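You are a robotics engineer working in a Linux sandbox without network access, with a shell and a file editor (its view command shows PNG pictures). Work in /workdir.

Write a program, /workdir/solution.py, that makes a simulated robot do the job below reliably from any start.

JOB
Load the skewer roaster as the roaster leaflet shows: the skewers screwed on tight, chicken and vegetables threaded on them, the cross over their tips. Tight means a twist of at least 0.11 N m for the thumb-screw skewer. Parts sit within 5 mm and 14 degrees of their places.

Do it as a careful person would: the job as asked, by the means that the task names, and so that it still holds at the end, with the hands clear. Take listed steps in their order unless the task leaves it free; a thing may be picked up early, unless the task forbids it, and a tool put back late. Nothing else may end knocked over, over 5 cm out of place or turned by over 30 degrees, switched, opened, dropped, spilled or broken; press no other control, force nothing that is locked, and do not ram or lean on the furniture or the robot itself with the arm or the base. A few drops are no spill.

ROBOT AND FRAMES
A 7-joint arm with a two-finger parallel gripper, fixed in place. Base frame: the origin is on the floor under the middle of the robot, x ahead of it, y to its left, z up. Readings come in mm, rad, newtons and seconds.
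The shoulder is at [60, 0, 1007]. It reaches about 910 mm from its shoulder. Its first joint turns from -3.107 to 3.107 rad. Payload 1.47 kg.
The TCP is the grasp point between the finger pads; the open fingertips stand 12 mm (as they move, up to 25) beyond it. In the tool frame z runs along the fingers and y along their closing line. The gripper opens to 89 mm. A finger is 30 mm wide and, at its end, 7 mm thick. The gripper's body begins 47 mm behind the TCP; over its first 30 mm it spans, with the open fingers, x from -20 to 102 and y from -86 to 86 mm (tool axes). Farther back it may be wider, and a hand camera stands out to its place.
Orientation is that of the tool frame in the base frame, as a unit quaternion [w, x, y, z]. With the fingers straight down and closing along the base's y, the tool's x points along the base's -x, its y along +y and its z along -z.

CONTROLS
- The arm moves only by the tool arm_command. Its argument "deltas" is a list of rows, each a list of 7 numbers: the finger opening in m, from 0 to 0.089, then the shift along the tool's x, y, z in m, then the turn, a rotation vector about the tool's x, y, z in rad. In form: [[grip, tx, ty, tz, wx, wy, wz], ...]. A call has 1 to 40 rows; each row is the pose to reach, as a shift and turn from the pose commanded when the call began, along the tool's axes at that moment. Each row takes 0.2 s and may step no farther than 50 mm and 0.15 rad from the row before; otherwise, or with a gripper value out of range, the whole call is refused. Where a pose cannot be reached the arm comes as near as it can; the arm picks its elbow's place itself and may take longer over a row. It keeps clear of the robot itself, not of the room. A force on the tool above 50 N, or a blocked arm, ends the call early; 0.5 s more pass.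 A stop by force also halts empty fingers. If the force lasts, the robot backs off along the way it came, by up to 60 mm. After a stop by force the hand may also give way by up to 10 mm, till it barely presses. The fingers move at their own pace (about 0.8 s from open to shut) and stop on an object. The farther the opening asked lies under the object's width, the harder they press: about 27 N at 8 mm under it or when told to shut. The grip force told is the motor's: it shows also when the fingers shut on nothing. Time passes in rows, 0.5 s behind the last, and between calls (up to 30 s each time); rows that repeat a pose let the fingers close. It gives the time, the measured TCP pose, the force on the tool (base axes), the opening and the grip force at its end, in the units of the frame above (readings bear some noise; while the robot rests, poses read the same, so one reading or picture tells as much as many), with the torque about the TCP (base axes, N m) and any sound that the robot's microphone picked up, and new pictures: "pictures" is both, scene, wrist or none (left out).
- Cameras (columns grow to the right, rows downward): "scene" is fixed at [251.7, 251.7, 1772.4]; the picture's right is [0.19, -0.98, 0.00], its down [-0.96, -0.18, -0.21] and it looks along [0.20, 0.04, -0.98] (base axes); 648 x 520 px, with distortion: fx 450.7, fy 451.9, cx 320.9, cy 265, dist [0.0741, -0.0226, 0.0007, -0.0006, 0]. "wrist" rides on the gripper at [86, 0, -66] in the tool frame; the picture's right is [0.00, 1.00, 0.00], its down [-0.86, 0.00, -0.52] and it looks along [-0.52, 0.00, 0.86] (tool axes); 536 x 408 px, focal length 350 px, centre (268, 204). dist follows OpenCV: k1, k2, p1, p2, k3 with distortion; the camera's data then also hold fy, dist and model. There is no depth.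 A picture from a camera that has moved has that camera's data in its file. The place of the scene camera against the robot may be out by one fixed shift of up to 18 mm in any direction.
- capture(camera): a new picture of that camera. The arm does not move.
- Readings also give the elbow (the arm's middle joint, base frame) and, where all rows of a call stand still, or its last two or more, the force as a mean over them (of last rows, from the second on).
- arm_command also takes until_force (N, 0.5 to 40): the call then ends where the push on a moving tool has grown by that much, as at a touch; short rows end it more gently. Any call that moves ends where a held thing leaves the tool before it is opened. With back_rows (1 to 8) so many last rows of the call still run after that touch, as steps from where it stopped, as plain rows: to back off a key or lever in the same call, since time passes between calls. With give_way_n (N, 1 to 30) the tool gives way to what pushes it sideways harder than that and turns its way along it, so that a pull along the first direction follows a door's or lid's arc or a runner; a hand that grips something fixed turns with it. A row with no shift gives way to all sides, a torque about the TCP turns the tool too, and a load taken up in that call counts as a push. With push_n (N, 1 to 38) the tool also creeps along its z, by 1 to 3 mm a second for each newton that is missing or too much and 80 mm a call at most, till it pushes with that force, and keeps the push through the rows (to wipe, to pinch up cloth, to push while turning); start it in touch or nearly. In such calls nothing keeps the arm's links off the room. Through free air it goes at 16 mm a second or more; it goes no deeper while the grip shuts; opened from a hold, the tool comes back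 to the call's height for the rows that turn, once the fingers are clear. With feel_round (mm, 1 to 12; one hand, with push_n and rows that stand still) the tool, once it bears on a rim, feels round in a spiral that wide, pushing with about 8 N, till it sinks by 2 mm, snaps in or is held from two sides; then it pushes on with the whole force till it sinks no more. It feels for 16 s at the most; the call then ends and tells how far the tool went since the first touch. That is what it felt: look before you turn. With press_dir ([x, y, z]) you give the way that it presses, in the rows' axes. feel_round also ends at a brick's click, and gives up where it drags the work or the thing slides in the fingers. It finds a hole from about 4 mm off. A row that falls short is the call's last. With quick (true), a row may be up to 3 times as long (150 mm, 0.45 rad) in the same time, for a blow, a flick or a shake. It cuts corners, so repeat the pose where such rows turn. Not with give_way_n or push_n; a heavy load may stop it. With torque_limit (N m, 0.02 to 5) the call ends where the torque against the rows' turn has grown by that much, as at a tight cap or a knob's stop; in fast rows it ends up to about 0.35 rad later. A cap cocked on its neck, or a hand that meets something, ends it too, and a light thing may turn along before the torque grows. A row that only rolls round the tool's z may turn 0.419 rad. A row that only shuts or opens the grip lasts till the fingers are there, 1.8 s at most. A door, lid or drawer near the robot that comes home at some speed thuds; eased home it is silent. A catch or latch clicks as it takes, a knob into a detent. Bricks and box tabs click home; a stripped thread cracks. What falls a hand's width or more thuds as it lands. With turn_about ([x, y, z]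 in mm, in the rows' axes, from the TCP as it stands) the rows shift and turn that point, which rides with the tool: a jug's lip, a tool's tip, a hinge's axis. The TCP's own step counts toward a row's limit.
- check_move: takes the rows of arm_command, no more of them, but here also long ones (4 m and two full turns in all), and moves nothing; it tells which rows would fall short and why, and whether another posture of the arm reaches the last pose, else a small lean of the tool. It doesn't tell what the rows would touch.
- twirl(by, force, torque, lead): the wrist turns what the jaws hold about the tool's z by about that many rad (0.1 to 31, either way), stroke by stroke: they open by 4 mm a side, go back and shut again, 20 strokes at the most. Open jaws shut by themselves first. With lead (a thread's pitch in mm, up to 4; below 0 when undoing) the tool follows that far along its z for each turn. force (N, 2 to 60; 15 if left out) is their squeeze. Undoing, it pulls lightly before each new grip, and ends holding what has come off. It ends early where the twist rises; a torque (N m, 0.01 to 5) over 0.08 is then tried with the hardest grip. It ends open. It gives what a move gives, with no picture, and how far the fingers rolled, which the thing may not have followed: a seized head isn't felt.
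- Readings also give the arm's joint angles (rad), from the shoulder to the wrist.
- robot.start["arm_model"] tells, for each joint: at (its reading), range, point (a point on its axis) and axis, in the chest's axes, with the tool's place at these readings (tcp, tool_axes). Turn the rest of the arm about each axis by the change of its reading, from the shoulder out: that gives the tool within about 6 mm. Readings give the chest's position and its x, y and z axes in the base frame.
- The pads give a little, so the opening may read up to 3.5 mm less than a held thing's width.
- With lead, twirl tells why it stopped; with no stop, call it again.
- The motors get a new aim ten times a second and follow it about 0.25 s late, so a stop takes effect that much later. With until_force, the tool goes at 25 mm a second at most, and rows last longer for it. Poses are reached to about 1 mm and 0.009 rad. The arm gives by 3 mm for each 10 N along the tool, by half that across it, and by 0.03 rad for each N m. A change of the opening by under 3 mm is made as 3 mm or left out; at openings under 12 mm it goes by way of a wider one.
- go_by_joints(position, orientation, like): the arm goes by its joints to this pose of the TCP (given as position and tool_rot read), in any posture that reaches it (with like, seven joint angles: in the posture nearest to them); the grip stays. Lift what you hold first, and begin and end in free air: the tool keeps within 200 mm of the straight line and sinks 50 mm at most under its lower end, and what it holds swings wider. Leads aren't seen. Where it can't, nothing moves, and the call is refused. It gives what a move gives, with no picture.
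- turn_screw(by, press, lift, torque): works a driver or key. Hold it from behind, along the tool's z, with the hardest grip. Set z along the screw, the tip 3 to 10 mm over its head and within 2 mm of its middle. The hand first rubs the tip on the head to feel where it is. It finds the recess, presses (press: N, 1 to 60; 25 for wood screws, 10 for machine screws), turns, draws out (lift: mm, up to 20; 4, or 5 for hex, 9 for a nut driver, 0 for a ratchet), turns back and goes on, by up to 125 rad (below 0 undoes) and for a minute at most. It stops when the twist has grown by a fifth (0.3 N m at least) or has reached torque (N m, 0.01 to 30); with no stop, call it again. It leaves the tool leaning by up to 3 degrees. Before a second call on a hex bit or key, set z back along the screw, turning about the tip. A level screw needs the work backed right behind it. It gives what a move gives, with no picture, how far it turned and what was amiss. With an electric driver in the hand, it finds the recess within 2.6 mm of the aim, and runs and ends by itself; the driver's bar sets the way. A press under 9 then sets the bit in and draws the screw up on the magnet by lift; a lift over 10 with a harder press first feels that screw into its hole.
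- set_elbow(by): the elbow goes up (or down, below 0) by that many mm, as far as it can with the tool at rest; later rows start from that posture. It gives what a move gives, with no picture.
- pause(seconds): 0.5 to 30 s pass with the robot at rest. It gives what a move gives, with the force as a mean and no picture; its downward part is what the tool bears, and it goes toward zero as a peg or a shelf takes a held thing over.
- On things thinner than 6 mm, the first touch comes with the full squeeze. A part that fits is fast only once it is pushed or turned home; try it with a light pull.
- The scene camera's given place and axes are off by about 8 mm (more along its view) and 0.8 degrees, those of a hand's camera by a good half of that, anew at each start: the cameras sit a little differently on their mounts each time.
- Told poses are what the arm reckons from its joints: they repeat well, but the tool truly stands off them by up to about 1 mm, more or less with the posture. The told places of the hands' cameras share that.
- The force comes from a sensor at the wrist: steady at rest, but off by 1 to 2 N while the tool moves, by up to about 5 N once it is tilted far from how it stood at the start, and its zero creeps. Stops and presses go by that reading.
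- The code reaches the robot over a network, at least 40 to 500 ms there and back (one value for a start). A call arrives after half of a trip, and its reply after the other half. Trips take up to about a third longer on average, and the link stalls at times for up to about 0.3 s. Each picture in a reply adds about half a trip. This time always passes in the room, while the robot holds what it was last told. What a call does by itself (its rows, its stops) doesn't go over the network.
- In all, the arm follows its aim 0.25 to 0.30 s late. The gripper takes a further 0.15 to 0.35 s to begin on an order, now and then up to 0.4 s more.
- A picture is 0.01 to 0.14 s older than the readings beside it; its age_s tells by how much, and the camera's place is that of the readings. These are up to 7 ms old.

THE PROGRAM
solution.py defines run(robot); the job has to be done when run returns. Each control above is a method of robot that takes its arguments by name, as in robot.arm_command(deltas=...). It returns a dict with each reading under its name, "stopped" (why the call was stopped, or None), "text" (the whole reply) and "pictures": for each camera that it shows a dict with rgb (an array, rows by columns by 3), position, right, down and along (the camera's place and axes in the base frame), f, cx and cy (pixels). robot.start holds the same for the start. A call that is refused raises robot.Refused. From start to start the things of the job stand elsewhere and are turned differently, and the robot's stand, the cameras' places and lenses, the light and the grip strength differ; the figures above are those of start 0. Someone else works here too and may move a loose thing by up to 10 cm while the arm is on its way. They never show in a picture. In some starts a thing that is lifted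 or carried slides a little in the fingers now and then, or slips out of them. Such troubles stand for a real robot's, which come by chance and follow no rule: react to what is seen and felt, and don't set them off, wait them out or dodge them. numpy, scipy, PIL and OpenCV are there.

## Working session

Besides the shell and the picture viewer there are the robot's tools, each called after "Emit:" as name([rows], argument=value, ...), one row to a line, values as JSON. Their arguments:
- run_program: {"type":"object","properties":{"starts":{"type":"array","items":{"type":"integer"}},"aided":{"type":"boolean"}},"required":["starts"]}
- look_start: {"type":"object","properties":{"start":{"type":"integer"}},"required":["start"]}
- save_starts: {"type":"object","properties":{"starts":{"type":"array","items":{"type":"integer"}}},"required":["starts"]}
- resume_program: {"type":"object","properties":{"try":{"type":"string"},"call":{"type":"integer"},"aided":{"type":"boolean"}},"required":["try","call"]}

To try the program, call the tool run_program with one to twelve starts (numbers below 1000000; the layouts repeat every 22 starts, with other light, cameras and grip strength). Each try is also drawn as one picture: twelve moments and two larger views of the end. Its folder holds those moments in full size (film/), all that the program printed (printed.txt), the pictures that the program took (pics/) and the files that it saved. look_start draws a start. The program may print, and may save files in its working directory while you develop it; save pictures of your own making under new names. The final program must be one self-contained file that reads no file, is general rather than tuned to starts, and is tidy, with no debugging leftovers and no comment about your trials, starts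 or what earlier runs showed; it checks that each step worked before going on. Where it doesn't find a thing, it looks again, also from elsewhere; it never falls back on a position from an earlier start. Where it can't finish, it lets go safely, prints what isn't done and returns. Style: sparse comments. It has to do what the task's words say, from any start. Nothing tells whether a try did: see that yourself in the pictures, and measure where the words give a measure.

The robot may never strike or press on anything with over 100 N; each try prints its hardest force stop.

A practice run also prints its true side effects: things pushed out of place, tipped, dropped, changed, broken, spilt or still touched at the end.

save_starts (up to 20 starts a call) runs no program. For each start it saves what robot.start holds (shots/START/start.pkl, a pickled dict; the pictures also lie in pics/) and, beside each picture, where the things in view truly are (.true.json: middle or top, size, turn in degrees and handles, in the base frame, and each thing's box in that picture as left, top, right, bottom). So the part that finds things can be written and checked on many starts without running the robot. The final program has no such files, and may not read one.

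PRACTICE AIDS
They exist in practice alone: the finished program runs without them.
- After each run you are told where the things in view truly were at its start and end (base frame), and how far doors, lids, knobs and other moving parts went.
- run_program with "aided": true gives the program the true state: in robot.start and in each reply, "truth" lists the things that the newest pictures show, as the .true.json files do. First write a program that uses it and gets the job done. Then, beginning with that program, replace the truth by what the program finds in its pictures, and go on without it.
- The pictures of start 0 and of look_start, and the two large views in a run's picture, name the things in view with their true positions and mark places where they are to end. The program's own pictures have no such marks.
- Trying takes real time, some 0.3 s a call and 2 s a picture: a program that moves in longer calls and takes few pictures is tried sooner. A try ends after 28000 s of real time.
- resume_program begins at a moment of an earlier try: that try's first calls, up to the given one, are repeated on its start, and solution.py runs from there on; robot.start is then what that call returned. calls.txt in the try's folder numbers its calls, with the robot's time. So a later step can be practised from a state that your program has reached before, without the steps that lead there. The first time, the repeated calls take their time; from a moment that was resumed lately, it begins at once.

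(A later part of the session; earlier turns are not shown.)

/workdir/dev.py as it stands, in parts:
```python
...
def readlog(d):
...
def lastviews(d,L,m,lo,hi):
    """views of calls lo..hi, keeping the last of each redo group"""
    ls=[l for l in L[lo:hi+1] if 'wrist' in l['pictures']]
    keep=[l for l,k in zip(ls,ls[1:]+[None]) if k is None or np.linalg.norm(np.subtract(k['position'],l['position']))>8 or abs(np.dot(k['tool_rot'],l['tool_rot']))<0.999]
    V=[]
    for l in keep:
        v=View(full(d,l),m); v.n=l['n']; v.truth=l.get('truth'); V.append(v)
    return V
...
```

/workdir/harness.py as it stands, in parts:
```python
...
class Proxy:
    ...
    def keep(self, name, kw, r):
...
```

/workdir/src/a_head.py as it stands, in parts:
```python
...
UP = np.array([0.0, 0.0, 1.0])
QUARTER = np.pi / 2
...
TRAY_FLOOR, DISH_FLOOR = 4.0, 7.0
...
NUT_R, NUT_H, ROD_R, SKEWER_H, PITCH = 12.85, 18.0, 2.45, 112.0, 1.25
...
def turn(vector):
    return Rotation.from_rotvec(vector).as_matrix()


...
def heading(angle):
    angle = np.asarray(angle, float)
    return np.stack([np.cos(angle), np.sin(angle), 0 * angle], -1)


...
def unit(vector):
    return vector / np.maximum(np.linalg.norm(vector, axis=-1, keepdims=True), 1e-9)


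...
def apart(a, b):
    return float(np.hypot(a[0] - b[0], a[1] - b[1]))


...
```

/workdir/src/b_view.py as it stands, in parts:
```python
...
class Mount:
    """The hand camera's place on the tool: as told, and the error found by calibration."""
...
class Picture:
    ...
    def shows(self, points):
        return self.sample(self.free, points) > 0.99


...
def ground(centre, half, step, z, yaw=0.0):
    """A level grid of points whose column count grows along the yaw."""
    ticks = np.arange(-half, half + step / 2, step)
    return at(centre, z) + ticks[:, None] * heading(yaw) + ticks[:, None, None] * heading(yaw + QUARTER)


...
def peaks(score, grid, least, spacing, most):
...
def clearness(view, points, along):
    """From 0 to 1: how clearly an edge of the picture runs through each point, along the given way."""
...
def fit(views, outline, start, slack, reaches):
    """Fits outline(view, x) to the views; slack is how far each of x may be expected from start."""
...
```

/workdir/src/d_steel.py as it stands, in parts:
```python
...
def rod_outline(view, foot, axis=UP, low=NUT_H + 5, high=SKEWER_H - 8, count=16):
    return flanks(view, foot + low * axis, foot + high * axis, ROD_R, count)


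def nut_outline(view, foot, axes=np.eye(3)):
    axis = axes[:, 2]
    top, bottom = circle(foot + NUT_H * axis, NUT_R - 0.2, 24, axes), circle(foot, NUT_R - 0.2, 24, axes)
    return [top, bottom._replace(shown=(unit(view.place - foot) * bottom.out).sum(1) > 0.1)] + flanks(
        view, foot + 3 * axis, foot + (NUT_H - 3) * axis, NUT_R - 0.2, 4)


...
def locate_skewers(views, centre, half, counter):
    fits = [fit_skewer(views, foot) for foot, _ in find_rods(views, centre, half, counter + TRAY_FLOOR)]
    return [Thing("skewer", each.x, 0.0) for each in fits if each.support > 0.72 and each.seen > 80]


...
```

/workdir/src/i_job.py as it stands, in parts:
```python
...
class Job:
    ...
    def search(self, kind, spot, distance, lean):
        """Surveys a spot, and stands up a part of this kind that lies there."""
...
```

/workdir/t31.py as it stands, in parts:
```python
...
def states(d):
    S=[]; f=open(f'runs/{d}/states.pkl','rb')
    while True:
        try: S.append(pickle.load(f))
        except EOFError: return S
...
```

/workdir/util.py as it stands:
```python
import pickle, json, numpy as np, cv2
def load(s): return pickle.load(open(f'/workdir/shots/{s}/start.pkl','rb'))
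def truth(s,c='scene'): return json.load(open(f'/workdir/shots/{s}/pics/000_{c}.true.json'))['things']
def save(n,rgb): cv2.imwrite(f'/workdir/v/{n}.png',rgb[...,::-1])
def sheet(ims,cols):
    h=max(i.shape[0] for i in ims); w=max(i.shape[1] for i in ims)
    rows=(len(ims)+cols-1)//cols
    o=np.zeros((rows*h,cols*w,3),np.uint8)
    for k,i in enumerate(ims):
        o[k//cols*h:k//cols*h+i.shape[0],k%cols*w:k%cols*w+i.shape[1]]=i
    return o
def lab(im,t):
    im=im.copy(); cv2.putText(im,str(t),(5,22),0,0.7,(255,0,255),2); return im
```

View /workdir/v/a.png

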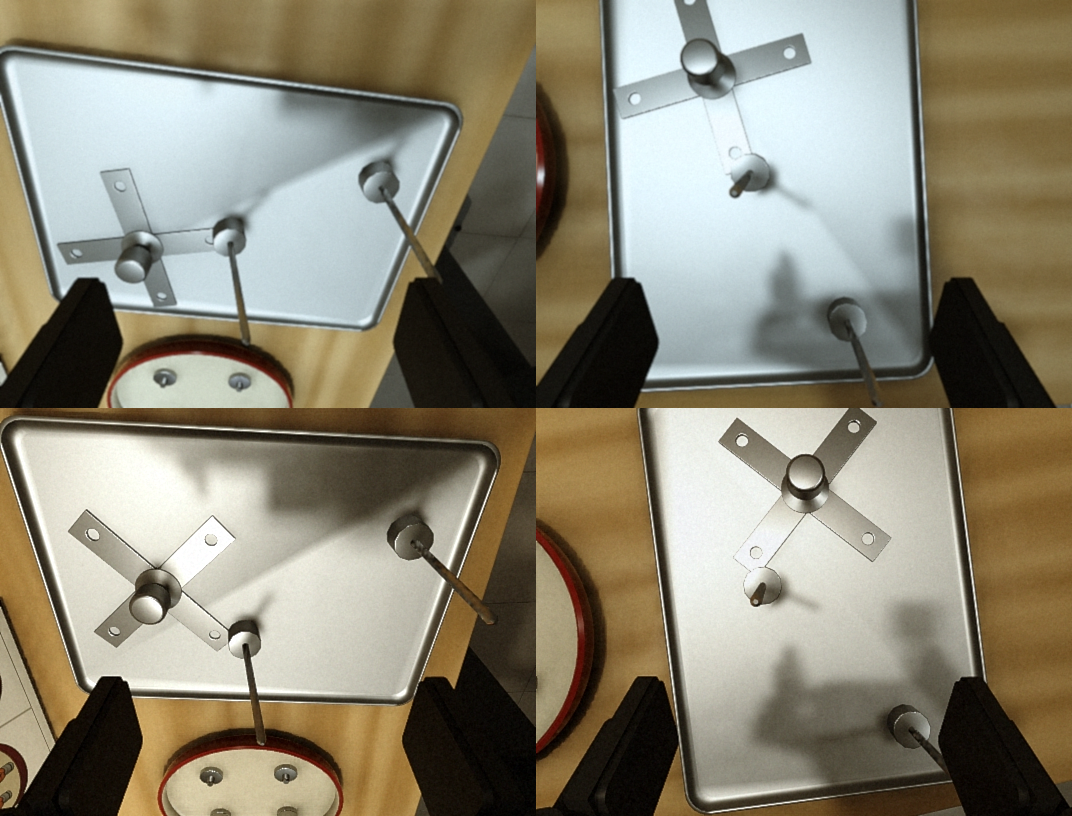

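```bash
cd /workdir && cat > t34.py <<'E'
from dev import *
from t31 import states
import sys,re
def find_discs(views, centre, half, z, radius, most):
    step = 1.5
    grid = ground(centre, half + radius, step, z)
    score = 0
    for angle in np.arange(0, np.pi, np.pi / 8):
        clear = sum(clearness(view, grid, heading(angle + QUARTER)) for view in views)
        shift = np.round(radius / step * heading(angle)[1::-1]).astype(int)
        score = score + np.minimum(np.roll(clear, shift, (0, 1)), np.roll(clear, -shift, (0, 1)))
    return [place for place, _ in peaks(score, grid, 0, 12, most)]
def tilted(tilt): return turn([*tilt, 0])
def find_rod(views, top):
    ticks = np.arange(-0.45, 0.46, 0.025)
    tilts = np.stack(np.meshgrid(ticks, ticks, 0), -1).reshape(-1, 3)
    axes = Rotation.from_rotvec(tilts).apply(UP)
    points = top + np.linspace(10, 84, 8)[:, None, None] * axes
    total = weight = 0
    for view in views:
        side = ROD_R * unit(np.cross(points - view.place, axes))
        total += np.minimum(clearness(view, points + side, axes), clearness(view, points - side, axes)).sum(0)
        weight += view.shows(points).sum(0)
    score = total / np.maximum(weight, 14)
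    best = score.argmax()
    return score[best], np.r_[top - NUT_H * axes[best], tilts[best, :2]]
def skewer_outline(view, x):
    axes = tilted(x[3:])
    return rod_outline(view, x[:3], axes[:, 2]) + nut_outline(view, x[:3], axes)
def new(views, centre, half, counter):
    out=[]
    for rise in (0,5):
        for top in find_discs(views, centre, half, counter + TRAY_FLOOR + NUT_H + rise-1, NUT_R - 0.2, 14):
            s,x=find_rod(views, top)
            if s>0.35:
                r=fit(views, skewer_outline, x, (5,5,5,.05,.05), (4,3,2)); out.append((r.support,s,r.seen,r.x))
    out.sort(key=lambda o:-o[0]); keep=[]
    for o in out:
        if all(apart(o[3],k[3])>20 for k in keep): keep.append(o)
    return keep
if __name__=='__main__':
  for d in sys.argv[1:]:
    L=readlog(d); m=Mount(L[0]); S=states(d); vars(m).update(S[-1][4]); counter=S[-1][3]['dish'][2]
    for t in open(f'runs/{d}/log.txt'):
        if ' survey ' not in t: continue
        n=int(t.split()[0]); st=[s for s in S if s[0]<n][-1]
        if st[1] not in ('take_stock','screw_on'): continue
        c=np.array([float(x) for x in re.search(r'\[(.*?)\]',t).group(1).split()])
        if 'sk' not in t and 'cr' not in t: continue
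        V=lastviews(d,L,m,max(n-12,1),n)[-3:]; half=280 if st[1]=='take_stock' else 231
        t0=time.time(); old=locate_skewers(V,c,half,counter); t1=time.time(); nw=new(V,c,half,counter); t2=time.time()
        print(d[4:],n,'old',len(old),'%.1f %.1f'%(t1-t0,t2-t1),' '.join('%s%.2f/%.2f/%d/t%.0f/z%.0f'%('' if any(apart(o.foot,k[3])<3 for o in old) else '*',k[0],k[1],k[2],np.degrees(np.hypot(*k[3][3:])),k[3][2]-counter) for k in nw), 'MISS' if any(all(apart(o.foot,k[3])>3 or k[0]<.72 for k in nw) for o in old) else '',flush=True)
E
(python t34.py 025_start79 023_start42 023_start50 023_start53 023_start54 023_start2 023_start66 > o1.txt &  python t34.py 025_start81 023_start67 023_start69 023_start70 023_start71 023_start72 025_start74 > o2.txt; wait); cat o1.txt o2.txt
```

```text
start79 19 old 4 2.8 9.1 0.92/0.96/219/t0/z5 0.88/0.86/219/t0/z5 0.86/0.79/221/t0/z5 0.82/0.82/218/t0/z5 *0.46/0.42/197/t21/z4 
start79 41 old 1 1.8 5.1 0.83/0.83/223/t0/z-0 *0.41/0.43/222/t34/z4 
start79 198 old 1 1.5 8.4 *0.83/0.95/219/t11/z5 *0.65/0.46/164/t11/z4 *0.48/0.38/197/t19/z3 *0.42/0.47/215/t23/z12 *0.40/0.42/181/t27/z10 *0.36/0.58/222/t27/z14 *0.34/0.42/184/t23/z8 MISS
start79 261 old 0 2.6 5.7 *0.86/0.88/220/t11/z6 *0.58/0.44/127/t25/z1 *0.41/0.36/223/t26/z11 
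start79 268 old 0 2.7 7.3 *0.47/0.49/209/t20/z7 *0.46/0.52/168/t16/z1 *0.45/0.37/207/t14/z8 *0.44/0.56/178/t23/z11 *0.43/0.39/203/t26/z6 *0.37/0.80/179/t2/z-1 *0.27/0.40/221/t22/z7 
start79 284 old 3 1.8 7.3 0.91/0.78/220/t0/z11 0.87/0.67/212/t0/z11 0.85/0.92/219/t0/z11 *0.75/0.67/155/t7/z6 *0.43/0.44/195/t25/z13 *0.34/0.38/217/t28/z5 
start42 16 old 4 2.5 8.2 0.94/0.79/217/t0/z4 0.93/0.95/214/t0/z4 0.92/0.87/212/t0/z3 0.88/0.62/221/t0/z3 *0.38/0.47/220/t18/z-2 
start50 17 old 4 2.5 9.6 0.96/0.96/212/t0/z4 0.96/1.00/219/t0/z5 0.95/0.75/220/t0/z4 0.94/1.00/218/t0/z4 *0.52/0.39/197/t18/z-0 *0.44/0.38/206/t20/z1 *0.43/0.55/190/t33/z4 *0.37/0.37/221/t21/z6 
start53 18 old 4 2.4 9.5 0.96/0.81/221/t0/z4 0.95/0.97/217/t0/z4 0.93/0.79/213/t0/z4 0.92/0.83/220/t0/z3 *0.44/0.38/222/t21/z6 
start54 16 old 4 2.8 8.7 0.99/1.00/213/t0/z5 0.97/0.96/220/t0/z5 0.97/0.98/213/t0/z4 0.95/1.00/218/t0/z4 *0.51/0.46/208/t18/z3 *0.47/0.44/207/t21/z2 *0.30/0.50/213/t27/z7 
start2 17 old 4 2.6 9.2 0.99/0.96/214/t0/z4 0.96/0.96/206/t1/z3 0.95/0.95/214/t0/z4 0.95/1.00/210/t0/z5 *0.57/0.50/119/t28/z6 *0.47/0.42/198/t33/z7 *0.46/0.35/213/t34/z2 *0.42/0.37/187/t21/z4 
start66 16 old 4 2.7 7.7 0.94/0.84/222/t0/z6 0.94/1.00/220/t1/z6 0.94/0.96/220/t0/z6 0.91/0.78/217/t0/z6 
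start81 20 old 4 2.7 9.1 0.95/1.00/219/t0/z4 0.95/0.96/212/t0/z4 0.94/0.96/218/t0/z5 0.92/1.00/217/t0/z4 *0.53/0.40/212/t23/z1 *0.39/0.44/213/t18/z6 *0.37/0.37/211/t20/z7 *0.34/0.48/215/t26/z9 
start81 50 old 1 1.3 6.9 0.88/0.64/149/t0/z4 *0.74/0.36/133/t27/z4 *0.57/0.35/196/t22/z6 *0.52/0.59/224/t27/z3 *0.47/0.38/140/t33/z3 *0.46/0.59/221/t23/z5 
start81 90 old 1 0.8 5.2 0.92/0.96/223/t0/z6 *0.47/0.35/206/t27/z4 *0.44/0.38/215/t28/z10 
start81 259 old 1 1.5 7.5 *0.94/0.93/219/t9/z6 0.93/0.75/132/t0/z4 *0.56/0.42/139/t19/z4 *0.55/0.50/148/t26/z11 *0.51/0.41/204/t15/z5 *0.46/0.43/181/t15/z3 
start67 14 old 4 2.6 8.9 0.98/0.92/212/t0/z5 0.97/0.83/220/t0/z5 0.96/1.00/218/t0/z5 0.95/1.00/220/t0/z5 *0.47/0.35/212/t16/z1 *0.40/0.46/208/t19/z0 
start69 16 old 4 2.7 8.3 0.95/0.92/221/t0/z4 0.94/0.79/223/t0/z4 0.93/0.98/220/t0/z4 0.93/0.83/218/t0/z3 *0.33/0.54/218/t37/z15 *0.30/0.42/218/t7/z13 
start70 17 old 4 2.4 8.4 0.98/0.96/212/t0/z4 0.95/0.88/220/t0/z4 0.95/1.00/219/t0/z4 0.94/1.00/220/t0/z4 *0.51/0.46/212/t18/z11 *0.49/0.43/219/t28/z7 
start71 14 old 4 2.6 8.8 0.96/0.86/220/t0/z4 0.95/0.79/222/t0/z4 0.94/0.94/221/t0/z4 0.93/1.00/220/t0/z4 *0.55/0.44/192/t5/z5 *0.38/0.43/213/t28/z8 
start72 16 old 4 2.8 9.7 0.98/0.96/212/t0/z4 0.97/0.80/220/t0/z4 0.95/1.00/218/t0/z4 0.93/1.00/220/t0/z5 *0.46/0.48/190/t13/z2 *0.42/0.45/217/t21/z-4 *0.41/0.43/197/t25/z7 *0.38/0.37/218/t31/z8 *0.38/0.35/210/t29/z8 
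start74 16 old 4 2.7 9.7 0.94/0.82/221/t0/z3 0.94/0.96/220/t0/z4 0.92/0.70/224/t0/z4 0.92/0.82/222/t0/z4 *0.49/0.54/148/t19/z7 *0.45/0.37/216/t20/z15 *0.35/0.53/213/t32/z3 
```

```bash
cd /workdir; ls; wc -l src/*.py; cat mk.sh; cat edit.py
```

```text
bak
base0.py
base1.py
cal0.py
cal1.py
dev.py
drops.pkl
drops_things.pkl
edit.py
exp1.py
exp_drop.py
exp_inj.py
geo.py
harness.py
ims0.pkl
ims1.pkl
lg.sh
lq.sh
mk.sh
o1.txt
o2.txt
pics
runs
sh.py
shots
solution.py
src
start0
t1.py
t10.py
t11.py
t12.py
t13.py
t14.py
t15.py
t16.py
t17.py
t18.py
t19.py
t2.py
t20.py
t21.py
t22.py
t23.py
t24.py
t25.py
t26.py
t27.py
t28.py
t29.py
t3.py
t30.py
t31.py
t32.py
t33.py
t34.py
t4.py
t5.py
t6.py
t7.py
t8.py
t9.py
util.py
v
x0.pkl
   84 src/a_head.py
  227 src/b_view.py
   97 src/c_dish.py
  103 src/d_steel.py
   86 src/e_food.py
   61 src/f_fallen.py
  190 src/g_arm.py
   92 src/h_room.py
  776 src/i_job.py
 1716 total
#!/bin/bash
# usage: mk.sh [extra files]  -> dev solution.py
cat src/*.py "$@" harness.py > solution.py; python -m pyflakes solution.py 2>/dev/null | head; python -c "import ast;ast.parse(open('solution.py').read())"
def sub(path, old, new, count=1):
    s = open('/workdir/' + path).read()
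    assert s.count(old) >= 1, (path, old[:60])
    assert count != 1 or s.count(old) == 1, ('twice', path, old[:60])
    open('/workdir/' + path, 'w').write(s.replace(old, new))
def between(path, start, end, new):
    s = open('/workdir/' + path).read()
    a = s.index(start); b = s.index(end, a + 1) if end else len(s)
    open('/workdir/' + path, 'w').write(s[:a] + new + s[b:])
```

```bash
cd /workdir; cat src/a_head.py src/b_view.py src/c_dish.py
```

```text
"""Load the skewer roaster: screw on four skewers, thread the food, set the cross on top.

Lengths are in mm, angles in rad. A tool attitude is a yaw (where the hand camera stands, seen
from above) and a lean about the closing line (above 0 the camera rises).
"""
from collections import namedtuple
from contextlib import suppress
from functools import cached_property
from itertools import permutations, product

import cv2
import numpy as np
from scipy.optimize import least_squares
from scipy.spatial.transform import Rotation

UP = np.array([0.0, 0.0, 1.0])
QUARTER = np.pi / 2

# The robot.
SHOULDER = np.array([60.0, 0.0, 1007.0])
FLANGE, WRIST_OFFSET, REACH, TWIST_LIMIT, OPEN = 247.0, 76.0, 635.0, 2.65, 89.0

# The parts; heights of the dish count from the counter.
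COUNTER_GUESS = 740.0
TRAY_FLOOR, DISH_FLOOR = 4.0, 7.0
RIM_R, RIM_Z, RIM_BEAD = 99.7, 18.8, 2.3
ENAMEL_R, ENAMEL_Z = 97.5, 20.2
STUD_CIRCLE, WASHER_R, WASHER_Z, STUD_Z = 56.57, 12.1, 11.0, 18.0
NUT_R, NUT_H, ROD_R, SKEWER_H, PITCH = 12.85, 18.0, 2.45, 112.0, 1.25
TIP_Z = WASHER_Z + SKEWER_H
FOOD_R, HOLE_R, HOLE_SUNK = 19.0, 3.7, 0.8
FOOD_H = {"chicken": 28.0, "pepper": 16.0, "courgette": 16.0}
ARM_HALF, ARM_LENGTH, PLATE_H, EYE_R = 10.75, 69.4, 2.2, 4.4
KNOB_R, CROSS_H = 11.0, 34.0
LYING_GRIP, LYING_STEP = 45.0, 1.25
LEAFLET_HALF, LEAFLET_TOP, LEAFLET_DEPTH = 211.0, 260.0, 152.0

Thing = namedtuple("Thing", "kind foot yaw")


def turn(vector):
    return Rotation.from_rotvec(vector).as_matrix()


def wrap(angle, period=2 * np.pi):
    return (angle + period / 2) % period - period / 2


def heading(angle):
    angle = np.asarray(angle, float)
    return np.stack([np.cos(angle), np.sin(angle), 0 * angle], -1)


def bearing(vector):
    return np.arctan2(vector[1], vector[0])


def unit(vector):
    return vector / np.maximum(np.linalg.norm(vector, axis=-1, keepdims=True), 1e-9)


def at(place, z):
    return np.array([place[0], place[1], z], float)


def apart(a, b):
    return float(np.hypot(a[0] - b[0], a[1] - b[1]))


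def attitude(yaw, lean=0.0):
    c, s = np.cos(yaw), np.sin(yaw)
    return np.array([[c, s, 0], [s, -c, 0], [0, 0, -1.0]]) @ turn([0, lean, 0])


def tool_axes(reading):
    w, x, y, z = reading["tool_rot"]
    return Rotation.from_quat([x, y, z, w]).as_matrix()


def fingertip(opening):
    """How far the fingertips stand beyond the TCP; they swing on 55 mm links."""
    return np.sqrt(55.0 ** 2 - (opening / 2 - 8.8) ** 2) - 30.0


# ---------------------------------------------------------------- pictures

def camera_axes(picture):
    return np.stack([picture["right"], picture["down"], picture["along"]], 1).astype(float)


class Mount:
    """The hand camera's place on the tool: as told, and the error found by calibration."""

    def __init__(self, reading):
        picture, axes = reading["pictures"]["wrist"], tool_axes(reading)
        self.place = axes.T @ (picture["position"] - np.array(reading["position"]))
        self.axes = axes.T @ camera_axes(picture)
        self.correct(np.zeros(6))

    def correct(self, error):
        self.true_place = self.place + error[:3]
        self.true_axes = turn(error[3:6] / 100) @ self.axes


class Picture:
    def __init__(self, picture):
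        self.rgb = picture["rgb"].astype(np.float32)
        r, g, b = self.rgb.transpose(2, 0, 1)
        self.red = (r - g) - 0.7 * np.abs(g - b)
        self.grey, self.bright = self.rgb.mean(2), np.minimum(self.rgb.max(2), 140)
        self.focal = np.array([picture["f"], picture.get("fy", picture["f"])])
        self.middle = np.array([picture["cx"], picture["cy"]])
        self.radial = picture.get("dist", (0.0, 0.0))[:2]
        self.told_place, self.told_axes = np.array(picture["position"], float), camera_axes(picture)
        self.free = np.zeros(self.grey.shape, np.float32)
        self.free[3:-3, 3:-3] = 1

    @property
    def place(self):
        return self.told_place

    @property
    def axes(self):
        return self.told_axes

    @cached_property
    def logs(self):
        return cv2.GaussianBlur(np.log(self.rgb + 25), (0, 0), 0.7)

    @cached_property
    def slopes(self):
        """The picture's gradient, relative to its brightness."""
        return cv2.Sobel(self.logs, -1, 1, 0) / 8, cv2.Sobel(self.logs, -1, 0, 1) / 8

    def project(self, points):
        local = (points - self.place) @ self.axes
        flat = np.clip(local[..., :2] / np.maximum(local[..., 2:], 1.0), -1.5, 1.5)
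        r2 = (flat ** 2).sum(-1, keepdims=True)
        return self.middle + self.focal * flat * (1 + r2 * (self.radial[0] + r2 * self.radial[1]))

    def ray(self, pixels):
        flat = (pixels - self.middle) / self.focal
        return np.concatenate([flat, np.ones_like(flat[..., :1])], -1) @ self.axes.T

    def on_level(self, pixels, z):
        ray = self.ray(pixels)
        return self.place + ray * (z - self.place[2]) / np.minimum(ray[..., 2:], -0.05)

    def sample(self, image, points):
        return pick(image, self.project(points))

    def shows(self, points):
        return self.sample(self.free, points) > 0.99


class View(Picture):
    """A picture of the hand camera, with the tool's pose and the fingers masked out."""

    def __init__(self, reading, mount):
        super().__init__(reading["pictures"]["wrist"])
        self.mount = mount
        self.tool = self.told_axes @ mount.axes.T
        self.tcp = self.told_place - self.tool @ mount.place
        self.opening = reading["gripper_width"]
        half, tip = self.opening / 2, fingertip(self.opening)
        self.unmasked = self.free.copy()
        for side in (-1, 1):
            for depth, outer, end in ((17, 11, tip + 1.5), (19, 15, tip - 14), (22, 40, tip - 36)):
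                box = [[x, side * y, z] for x in (-depth, depth) for y in (half - 0.5, half + outer)
                       for z in (end, -35)]
                self.hide(self.world(np.array(box)))

    def hide(self, corners):
        cv2.fillConvexPoly(self.free, cv2.convexHull(self.project(corners).astype(np.int32)), 0)

    @property
    def place(self):
        return self.tcp + self.tool @ self.mount.true_place

    @property
    def axes(self):
        return self.tool @ self.mount.true_axes

    def world(self, local):
        return self.tcp + local @ self.tool.T

    def local(self, points):
        return (points - self.tcp) @ self.tool


def pick(image, pixels):
    flat = pixels.reshape(-1, 2).astype(np.float32)
    count = len(flat)
    flat = np.pad(flat, ((0, -count % 512 + 512), (0, 0))).reshape(-1, 512, 2)
    values = cv2.remap(image, flat, None, cv2.INTER_LINEAR)
    return values.reshape((-1,) + image.shape[2:])[:count].reshape(pixels.shape[:-1] + image.shape[2:])


def ground(centre, half, step, z, yaw=0.0):
    """A level grid of points whose column count grows along the yaw."""
    ticks = np.arange(-half, half + step / 2, step)
    return at(centre, z) + ticks[:, None] * heading(yaw) + ticks[:, None, None] * heading(yaw + QUARTER)


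def radii(half, step):
    ticks = np.arange(-(half // step), half // step + 1) * step
    return np.hypot(*np.meshgrid(ticks, ticks))


def mean_over(image, mask):
    return cv2.filter2D(image.astype(np.float32), -1, (mask / mask.sum()).astype(np.float32))


def peaks(score, grid, least, spacing, most):
    score, found = score.copy(), []
    while len(found) < most and score.max() > least:
        index = np.unravel_index(score.argmax(), score.shape)
        found.append((grid[index].copy(), float(score[index])))
        score[np.linalg.norm(grid - grid[index], axis=-1) < spacing] = -np.inf
    return found


# ---------------------------------------------------------------- fitting outlines

# Points of an outline, the way out of the part there, and which of them show. With a channel,
# that channel falls (sign 1) or rises (sign -1) on the way out; without, any step of colour counts.
Edge = namedtuple("Edge", "points along out shown channel sign", defaults=(True, None, 1))
Fit = namedtuple("Fit", "x support seen")


def circle(centre, radius, count, axes=np.eye(3)):
    angles = np.linspace(0, 2 * np.pi, count, endpoint=False)
    out = heading(angles) @ axes.T
    return Edge(centre + radius * out, heading(angles + QUARTER) @ axes.T, out)


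def line(start, end, count, out):
    points = np.linspace(start, end, count)
    return Edge(points, np.tile(unit(end - start), (count, 1)), np.tile(out, (count, 1)))


def flanks(view, start, end, radius, count):
    """The two silhouette lines of a cylinder."""
    side = unit(np.cross(end - start, start - view.place))
    return [line(start + s * radius * side, end + s * radius * side, count, s * side) for s in (-1, 1)]


def facing_away(view, edge):
    """Above 0 where the wall under a level outline is turned away from the camera."""
    sight = edge.points - view.place
    return (sight * edge.out).sum(1) / np.abs(sight[:, 2])


def clearness(view, points, along):
    """From 0 to 1: how clearly an edge of the picture runs through each point, along the given way."""
    pixels = view.project(points)
    tangent = unit(view.project(points + along) - pixels)
    normal = tangent[..., ::-1] * [-1, 1]
    best = 0
    for offset in (-1, 0, 1):
        dx, dy = (pick(slope, pixels + offset * normal) for slope in view.slopes)
        across, lengthwise = (np.abs(dx * way[..., :1] + dy * way[..., 1:]).max(-1) for way in (normal, tangent))
        best = np.maximum(best, (across - 2 * lengthwise) / 0.04)
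    return np.minimum(best, 1) * (pick(view.free, pixels) > 0.99)


def seek(view, edge, reach):
    """Finds the picture's edge across each point: its pixels, normals, and which were seen and found."""
    pixels = view.project(edge.points)
    along = unit(view.project(edge.points + 0.1 * edge.along) - pixels)
    normal = along[:, ::-1] * [-1, 1]
    outward = ((view.project(edge.points + 0.1 * edge.out) - pixels) * normal).sum(1)
    normal *= np.where(outward < 0, -1, 1)[:, None]
    steps = np.arange(-reach - 1, reach + 1.1, 0.5)
    across = pixels[:, None] + steps[:, None] * normal[:, None]
    image = getattr(view, edge.channel or "rgb")
    profile = np.mean([pick(image, across + k * along[:, None]) for k in (-1, 0, 1)], 0)
    fall = profile[:, :-2] - profile[:, 2:]
    strength = edge.sign * fall if edge.channel else np.linalg.norm(fall, axis=2)
    best = (strength[:, 1:-1] * (1 - 0.5 * (steps[2:-2] / reach) ** 2)).argmax(1) + 1
    before, peak, after = (strength[np.arange(len(best)), best + k] for k in (-1, 0, 1))
    offset = steps[best + 1] + 0.25 * np.clip((before - after) / np.minimum(before - 2 * peak + after, -1e-6), -2, 2)
    hit = pixels + offset[:, None] * normal
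    free = view.unmasked if edge.channel == "grey" and edge.sign < 0 else view.free
    glare = pick(view.grey, across).min(1) > 247
    seen = edge.shown & (pick(free, pixels) > 0.99) & ~glare
    return hit, normal, seen, seen & (peak > 4) & (peak >= 0.9 * np.maximum(before, after))


def fit(views, outline, start, slack, reaches):
    """Fits outline(view, x) to the views; slack is how far each of x may be expected from start."""
    start = np.array(start, float)
    x = start
    for reach in reaches:
        marks = [[seek(view, edge, reach) for edge in outline(view, x)] for view in views]

        def misses(x):
            return np.concatenate([((view.project(edge.points) - hit) * normal).sum(1)[found]
                                   for view, row in zip(views, marks)
                                   for edge, (hit, normal, _, found) in zip(outline(view, x), row)])

        def residuals(x):
            miss = misses(x) / 0.6
            cost = 2 * (np.hypot(1, miss) - 1) if reach > 3 else np.log1p(miss ** 2)
            return np.r_[0.6 * np.sign(miss) * np.sqrt(cost), (x - start) / slack]

        x = least_squares(residuals, x, x_scale="jac", max_nfev=10).x
    seen = sum(mark[2].sum() for row in marks for mark in row)
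    return Fit(x, (np.abs(misses(x)) < 1.0).sum() / max(seen, 1), seen)


# ---------------------------------------------------------------- the dish

def find_rim(picture, z, centre, half):
    """The best place for the red rim, and the share of it that shows there."""
    grid = ground(centre, half + 110, 3.0, z + RIM_Z)
    red = picture.sample(picture.red / (picture.rgb[..., 0] + 40), grid) * picture.shows(grid)
    thin = cv2.morphologyEx(red, cv2.MORPH_TOPHAT, cv2.getStructuringElement(cv2.MORPH_ELLIPSE, (9, 9)))
    marked = cv2.dilate(((thin > 0.1) & (red > 0.12)).astype(np.uint8), np.ones((3, 3)))
    r = radii(120, 3.0)
    score = mean_over(marked, np.abs(r - RIM_R - 1) < 2) - mean_over(marked, np.abs(r - 84) < 5)
    return peaks(score, grid, -1, 1, 1)[0]


def studs(dish):
    return dish[:3] + STUD_CIRCLE * heading(dish[3] + QUARTER * np.arange(4))


def find_studs(views, centre):
    """The dish's yaw, at which the washers' outlines show best."""
    angles = np.radians(np.arange(90))
    places = [studs(np.r_[centre, angle]) + WASHER_Z * UP for angle in angles]
    washer = circle(0, WASHER_R, 24)
    points = np.array(places)[:, :, None] + washer.points
    return angles[sum(clearness(view, points, washer.along).mean((1, 2)) for view in views).argmax()]


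def rim_outline(view, dish):
    bead = circle(dish[:3] + RIM_Z * UP, RIM_R, 120)
    away = facing_away(view, bead)
    side = unit(np.cross(bead.points - view.place, bead.along))
    side *= np.sign((side * bead.out).sum(1, keepdims=True))
    enamel = circle(dish[:3] + ENAMEL_Z * UP, ENAMEL_R, 120)
    return [Edge(bead.points + RIM_BEAD * side, bead.along, side, away > 0.1, "red"),
            Edge(bead.points - RIM_BEAD * side, bead.along, -side, away < 0.15, "red"),
            Edge(enamel.points, enamel.along, -enamel.out, away > 0.25, "red")]


def washer_outline(view, stud):
    top = circle(stud + WASHER_Z * UP, WASHER_R, 32)
    return [top._replace(shown=facing_away(view, top) > -0.05)]


def finger_outline(view):
    edges, pad = [], view.opening / 2 + 0.45
    for side in (-1, 1):
        for start, end, out in (([-11, pad, 11.9], [10, pad, 11.9], [0, -1, 0]),
                                ([-14.9, pad, 8], [-14.9, pad, -8], [0, -1, 0]),
                                ([15, pad + 3, 12], [15, pad + 5.5, 12], [0, 0, 1])):
            start, end, out = (np.array(v) * [1, side, 1] for v in (start, end, out))
            edge = line(view.world(start), view.world(end), 8, view.tool @ out)
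            edges.append(edge._replace(channel="grey", sign=-1))
    return edges


def calibrate(views, mount, dish):
    """Fits the camera's mount and the dish's pose together, to the dish and the fingertips."""
    def outline(view, x, parts):
        mount.correct(x[4:])
        edges = rim_outline(view, x[:4])
        if parts > 0:
            edges += [edge for stud in studs(x[:4]) for edge in washer_outline(view, stud)]
        return edges + (finger_outline(view) if parts > 1 else [])

    slack = np.array([30, 30, 30, 0.1, 5, 5, 5, 1, 1, 1])
    x = np.r_[dish[:3], 0, np.zeros(6)]
    x = fit(views, lambda v, x: outline(v, x, 0), x, slack, (24, 12, 6)).x
    mount.correct(x[4:])
    x[3] = find_studs(views, x[:3])
    x = fit(views, lambda v, x: outline(v, x, 1), x, slack, (6, 3)).x
    result = fit(views, lambda v, x: outline(v, x, 2), x, slack, (16, 5, 2))
    mount.correct(result.x[4:])
    return result._replace(x=result.x[:4])


def find_leaflet(views, centre, back):
    """The middle of the leaflet's foot, where wood turns to paper, the way it leans, and how clear it is."""
    def warmth(view, grid):
        colours = view.sample(view.rgb, grid)
        return (colours[..., 0] - colours[..., 2]) / (colours.max(2) + 5)

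    around = ground(centre + 200 * heading(back), 400, 8.0, centre[2])
    paper, wood = np.quantile(np.concatenate([warmth(view, around)[view.shows(around)] for view in views]), (0.1, 0.7))
    depths, sides = np.meshgrid(np.arange(80, 320, 3.0), np.arange(-450, 450, 3.0))
    kernel = np.tile(np.r_[np.ones(8), 0, -np.ones(8)], (int(LEAFLET_HALF / 1.5), 1)).astype(np.float32)
    found = []
    for yaw in back + np.radians(np.arange(-45, 46, 1.5)):
        grid = centre + depths[..., None] * heading(yaw) + sides[..., None] * heading(yaw + QUARTER)
        total, weight = np.zeros((2,) + depths.shape, np.float32)
        for view in views:
            shown = view.shows(grid)
            total += shown * np.clip(4 * (warmth(view, grid) - paper) / (wood - paper) - 2, -1, 1)
            weight += shown
        score = cv2.filter2D(total / np.maximum(weight, 1), -1, kernel / np.abs(kernel).sum())
        found += [(foot, yaw, value) for foot, value in peaks(score - (np.abs(sides) > 220), grid, -1, 1, 1)]
    return max(found, key=lambda each: each[2])
```

```bash
cd /workdir; cat src/d_steel.py src/e_food.py
```

```text
# ---------------------------------------------------------------- skewers and the cross

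def upright_edges(view):
    """From 0 to 1: how clearly each pixel lies on an edge that is upright in the room."""
    rows, columns = np.indices(view.grey.shape)
    points = view.place + 300 * view.ray(np.stack([columns, rows], -1))
    up = unit(view.project(points + UP) - view.project(points))
    dx, dy = view.slopes
    across = np.abs(dx * up[..., 1:] - dy * up[..., :1]).max(2)
    along = np.abs(dx * up[..., :1] + dy * up[..., 1:]).max(2)
    return cv2.dilate(np.clip((across - 2 * along) / 0.04, 0, 1).astype(np.float32), np.ones((2, 2)))


def find_rods(views, centre, half, floor):
    """Feet of upright skewers: places over which several views show both flanks of a rod."""
    grid = ground(centre, half, 1.5, floor)
    total, weight = np.zeros((2,) + grid.shape[:2])
    for view in views:
        edges = upright_edges(view)
        side = ROD_R * unit(np.cross(grid - view.place, UP))
        aside = np.linalg.norm((grid - view.place)[..., :2], axis=-1) > 25
        for height in np.linspace(NUT_H + 8, SKEWER_H - 10, 7):
            points = grid + height * UP
            shown = view.shows(points) & aside
            total += shown * np.minimum(view.sample(edges, points + side), view.sample(edges, points - side))
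            weight += shown
    return peaks(total / np.maximum(weight, 14), grid, 0.4, 24, 12)


def rod_outline(view, foot, axis=UP, low=NUT_H + 5, high=SKEWER_H - 8, count=16):
    return flanks(view, foot + low * axis, foot + high * axis, ROD_R, count)


def nut_outline(view, foot, axes=np.eye(3)):
    axis = axes[:, 2]
    top, bottom = circle(foot + NUT_H * axis, NUT_R - 0.2, 24, axes), circle(foot, NUT_R - 0.2, 24, axes)
    return [top, bottom._replace(shown=(unit(view.place - foot) * bottom.out).sum(1) > 0.1)] + flanks(
        view, foot + 3 * axis, foot + (NUT_H - 3) * axis, NUT_R - 0.2, 4)


def fit_skewer(views, foot):
    """Where an upright skewer's foot stands."""
    x = fit(views, rod_outline, foot, (5, 5, 0.01), (4, 2)).x
    return fit(views, lambda view, x: rod_outline(view, x) + nut_outline(view, x), x, (5, 5, 5), (4, 2))


def locate_skewers(views, centre, half, counter):
    fits = [fit_skewer(views, foot) for foot, _ in find_rods(views, centre, half, counter + TRAY_FLOOR)]
    return [Thing("skewer", each.x, 0.0) for each in fits if each.support > 0.72 and each.seen > 80]


def plate_outline(top, axes):
    """The cross's flat part: the sides and ends of its arms, and their eyes."""
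    edges = []
    for k in range(4):
        along, across = heading(k * QUARTER) @ axes.T, heading((k + 1) * QUARTER) @ axes.T
        end = top + ARM_LENGTH * along
        edges += [line(top + 22 * along + side * ARM_HALF * across, end - 2 * along + side * ARM_HALF * across,
                       10, side * across) for side in (-1, 1)]
        edges += [line(end - 7 * across, end + 7 * across, 4, along), circle(top + STUD_CIRCLE * along, EYE_R, 12, axes)]
    return edges


def knob_outline(top, axes):
    return [circle(top + (CROSS_H - PLATE_H - 0.3) * axes[:, 2], KNOB_R, 24, axes)]


def find_knobs(views, centre, half, floor):
    """Places at the height of the cross's knob where the views agree on a circle of its size."""
    step = 1.5
    grid = ground(centre, half + KNOB_R, step, floor + CROSS_H)
    score = 0
    for angle in np.arange(0, np.pi, np.pi / 8):
        clear = sum(clearness(view, grid, heading(angle + QUARTER)) for view in views)
        shift = np.round(KNOB_R / step * heading(angle)[1::-1]).astype(int)
        score = score + np.minimum(np.roll(clear, shift, (0, 1)), np.roll(clear, -shift, (0, 1)))
    return [at(place, floor + PLATE_H) for place, _ in peaks(score, grid, 0, 12, 10)]


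def find_cross(views, centre, half, floor):
    """The place and yaw at which the cross's outline shows best."""
    yaws = np.radians(np.arange(0, 90, 2))
    outlines = [plate_outline(np.zeros(3), turn(yaw * UP)) + 3 * knob_outline(np.zeros(3), np.eye(3)) for yaw in yaws]
    points, along = (np.array([np.concatenate([edge[k] for edge in edges]) for edges in outlines]) for k in (0, 1))
    options = []
    for top in find_knobs(views, centre, half, floor):
        score = sum(np.sqrt(clearness(view, top + points, along)).mean(1) for view in views)
        options.append((score.max(), np.r_[top, yaws[score.argmax()]]))
    return [cross for _, cross in sorted(options, key=lambda option: -option[0])[:2]]


def fit_cross(views, cross):
    """The middle of the plate's top, its yaw, and its tilt about x and y."""
    return fit(views, lambda view, x: plate_outline(x[:3], turn([*x[4:], 0]) @ turn(x[3] * UP)),
               np.r_[cross, 0, 0][:6], (5, 5, 2, 0.1, 0.03, 0.03), (8, 5, 3, 2))


def locate_cross(views, centre, half, counter):
    fits = [fit_cross(views, cross) for cross in find_cross(views, centre, half, counter + TRAY_FLOOR)]
    found = sorted((each for each in fits if each.support > 0.68 and each.seen > 100), key=lambda each: -each.support)
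    return [Thing("cross", each.x[:3] - PLATE_H * UP, each.x[3]) for each in found[:1]]


# ---------------------------------------------------------------- food

def food_kind(colours):
    """Tells the food by the hue of its least glaring pixels; None if they are of no food."""
    colours = colours.reshape(-1, 3)
    saturation = np.ptp(colours, axis=1) / (colours.max(1) + 5)
    r, g, b = colours[saturation >= np.quantile(saturation, 0.6)].mean(0)
    hue = (g - b) / max(r - b, 1)
    kind = "pepper" if hue < 0.18 else "chicken" if hue < 0.76 else "courgette"
    coloured = np.quantile(saturation, 0.8) > (0.15 if hue > 0.9 else 0.22)
    return kind if coloured and b < min(r, g) + 25 else None


def top_face(hole, axes=np.eye(3)):
    return np.concatenate([circle(hole, radius, 16, axes).points for radius in (7, 10, 13)])


def find_food(view, centre, half, floor):
    """The kind and the top of each piece whose hole shows in this view."""
    grid = ground(centre, half, 1.0, floor + 22)
    bright = cv2.GaussianBlur(view.sample(view.rgb.max(2), grid), (0, 0), 1.0) + 8
    ring = (np.abs(radii(9, 1.0) - 7.5) < 0.7).astype(np.uint8)
    score = (1 - bright / cv2.erode(bright, ring)) * cv2.erode(view.shows(grid).astype(np.uint8), ring)
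    found = []
    for point, _ in peaks(score, grid, 0.3, 20, 24):
        kind = food_kind(view.sample(view.rgb, top_face(point)))
        if kind:
            found.append((kind, view.on_level(view.project(point), floor + FOOD_H[kind])))
    return found


def hole_outline(hole, radius):
    edge = circle(hole, radius, 20)
    return [edge._replace(out=-edge.out, channel="bright")]


def fit_hole(views, hole, slack):
    """The middle of a piece's hole, at its top."""
    result = fit(views, lambda view, x: hole_outline(x[:3], x[3]), np.r_[hole, HOLE_R], (*slack, 0.5), (6, 3, 2))
    return result._replace(x=result.x[:3])


def hole_yaw(views, hole):
    """The yaw of a piece's flats, from the corners of its square hole."""
    angles = np.linspace(0, 2 * np.pi, 48, endpoint=False)
    points = hole + np.arange(1, 6.6, 0.25)[:, None, None] * heading(angles)
    corners = 0j
    for view in views:
        if view.shows(points).all():
            light = view.sample(view.rgb.max(2), points)
            inside, outside = light[:4].mean(), np.quantile(light[-4:], 0.2)
            dark = np.clip(2 * (outside - light) / max(outside - inside, 5) - 0.6, 0, 1)
            corners += (dark.sum(0) * np.exp(4j * angles)).mean()
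    return np.angle(-corners) / 4


def meeting_point(views, points):
    """Where the views' lines of sight to these points come nearest to each other."""
    sights = [unit(point - view.place) for view, point in zip(views, points)]
    normals = [np.eye(3) - np.outer(sight, sight) for sight in sights]
    return np.linalg.solve(sum(normals) + 1e-4 * np.eye(3),
                           sum(n @ point for n, point in zip(normals, points)) + 1e-4 * np.mean(points, 0))


def locate_food(views, centre, half, counter):
    """The pieces whose holes show in two views or more."""
    groups = []
    for view in views:
        for kind, top in find_food(view, centre, half, counter + TRAY_FLOOR):
            group = next((group for group in groups if apart(group[0][2], top) < 11), None)
            if group is None:
                groups.append([(view, kind, top)])
            else:
                group.append((view, kind, top))
    things = []
    for group in groups:
        if len(group) > 1:
            showing, kinds, tops = zip(*group)
            kind = max(kinds, key=kinds.count)
            hole = fit_hole(showing, meeting_point(showing, tops), (5, 5, 5))
            foot = hole.x - (FOOD_H[kind] - HOLE_SUNK) * UP
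            if hole.support > 0.6 and -4 < foot[2] - counter < DISH_FLOOR + 6:
                things.append(Thing(kind, foot, hole_yaw(showing, hole.x)))
    return things
```

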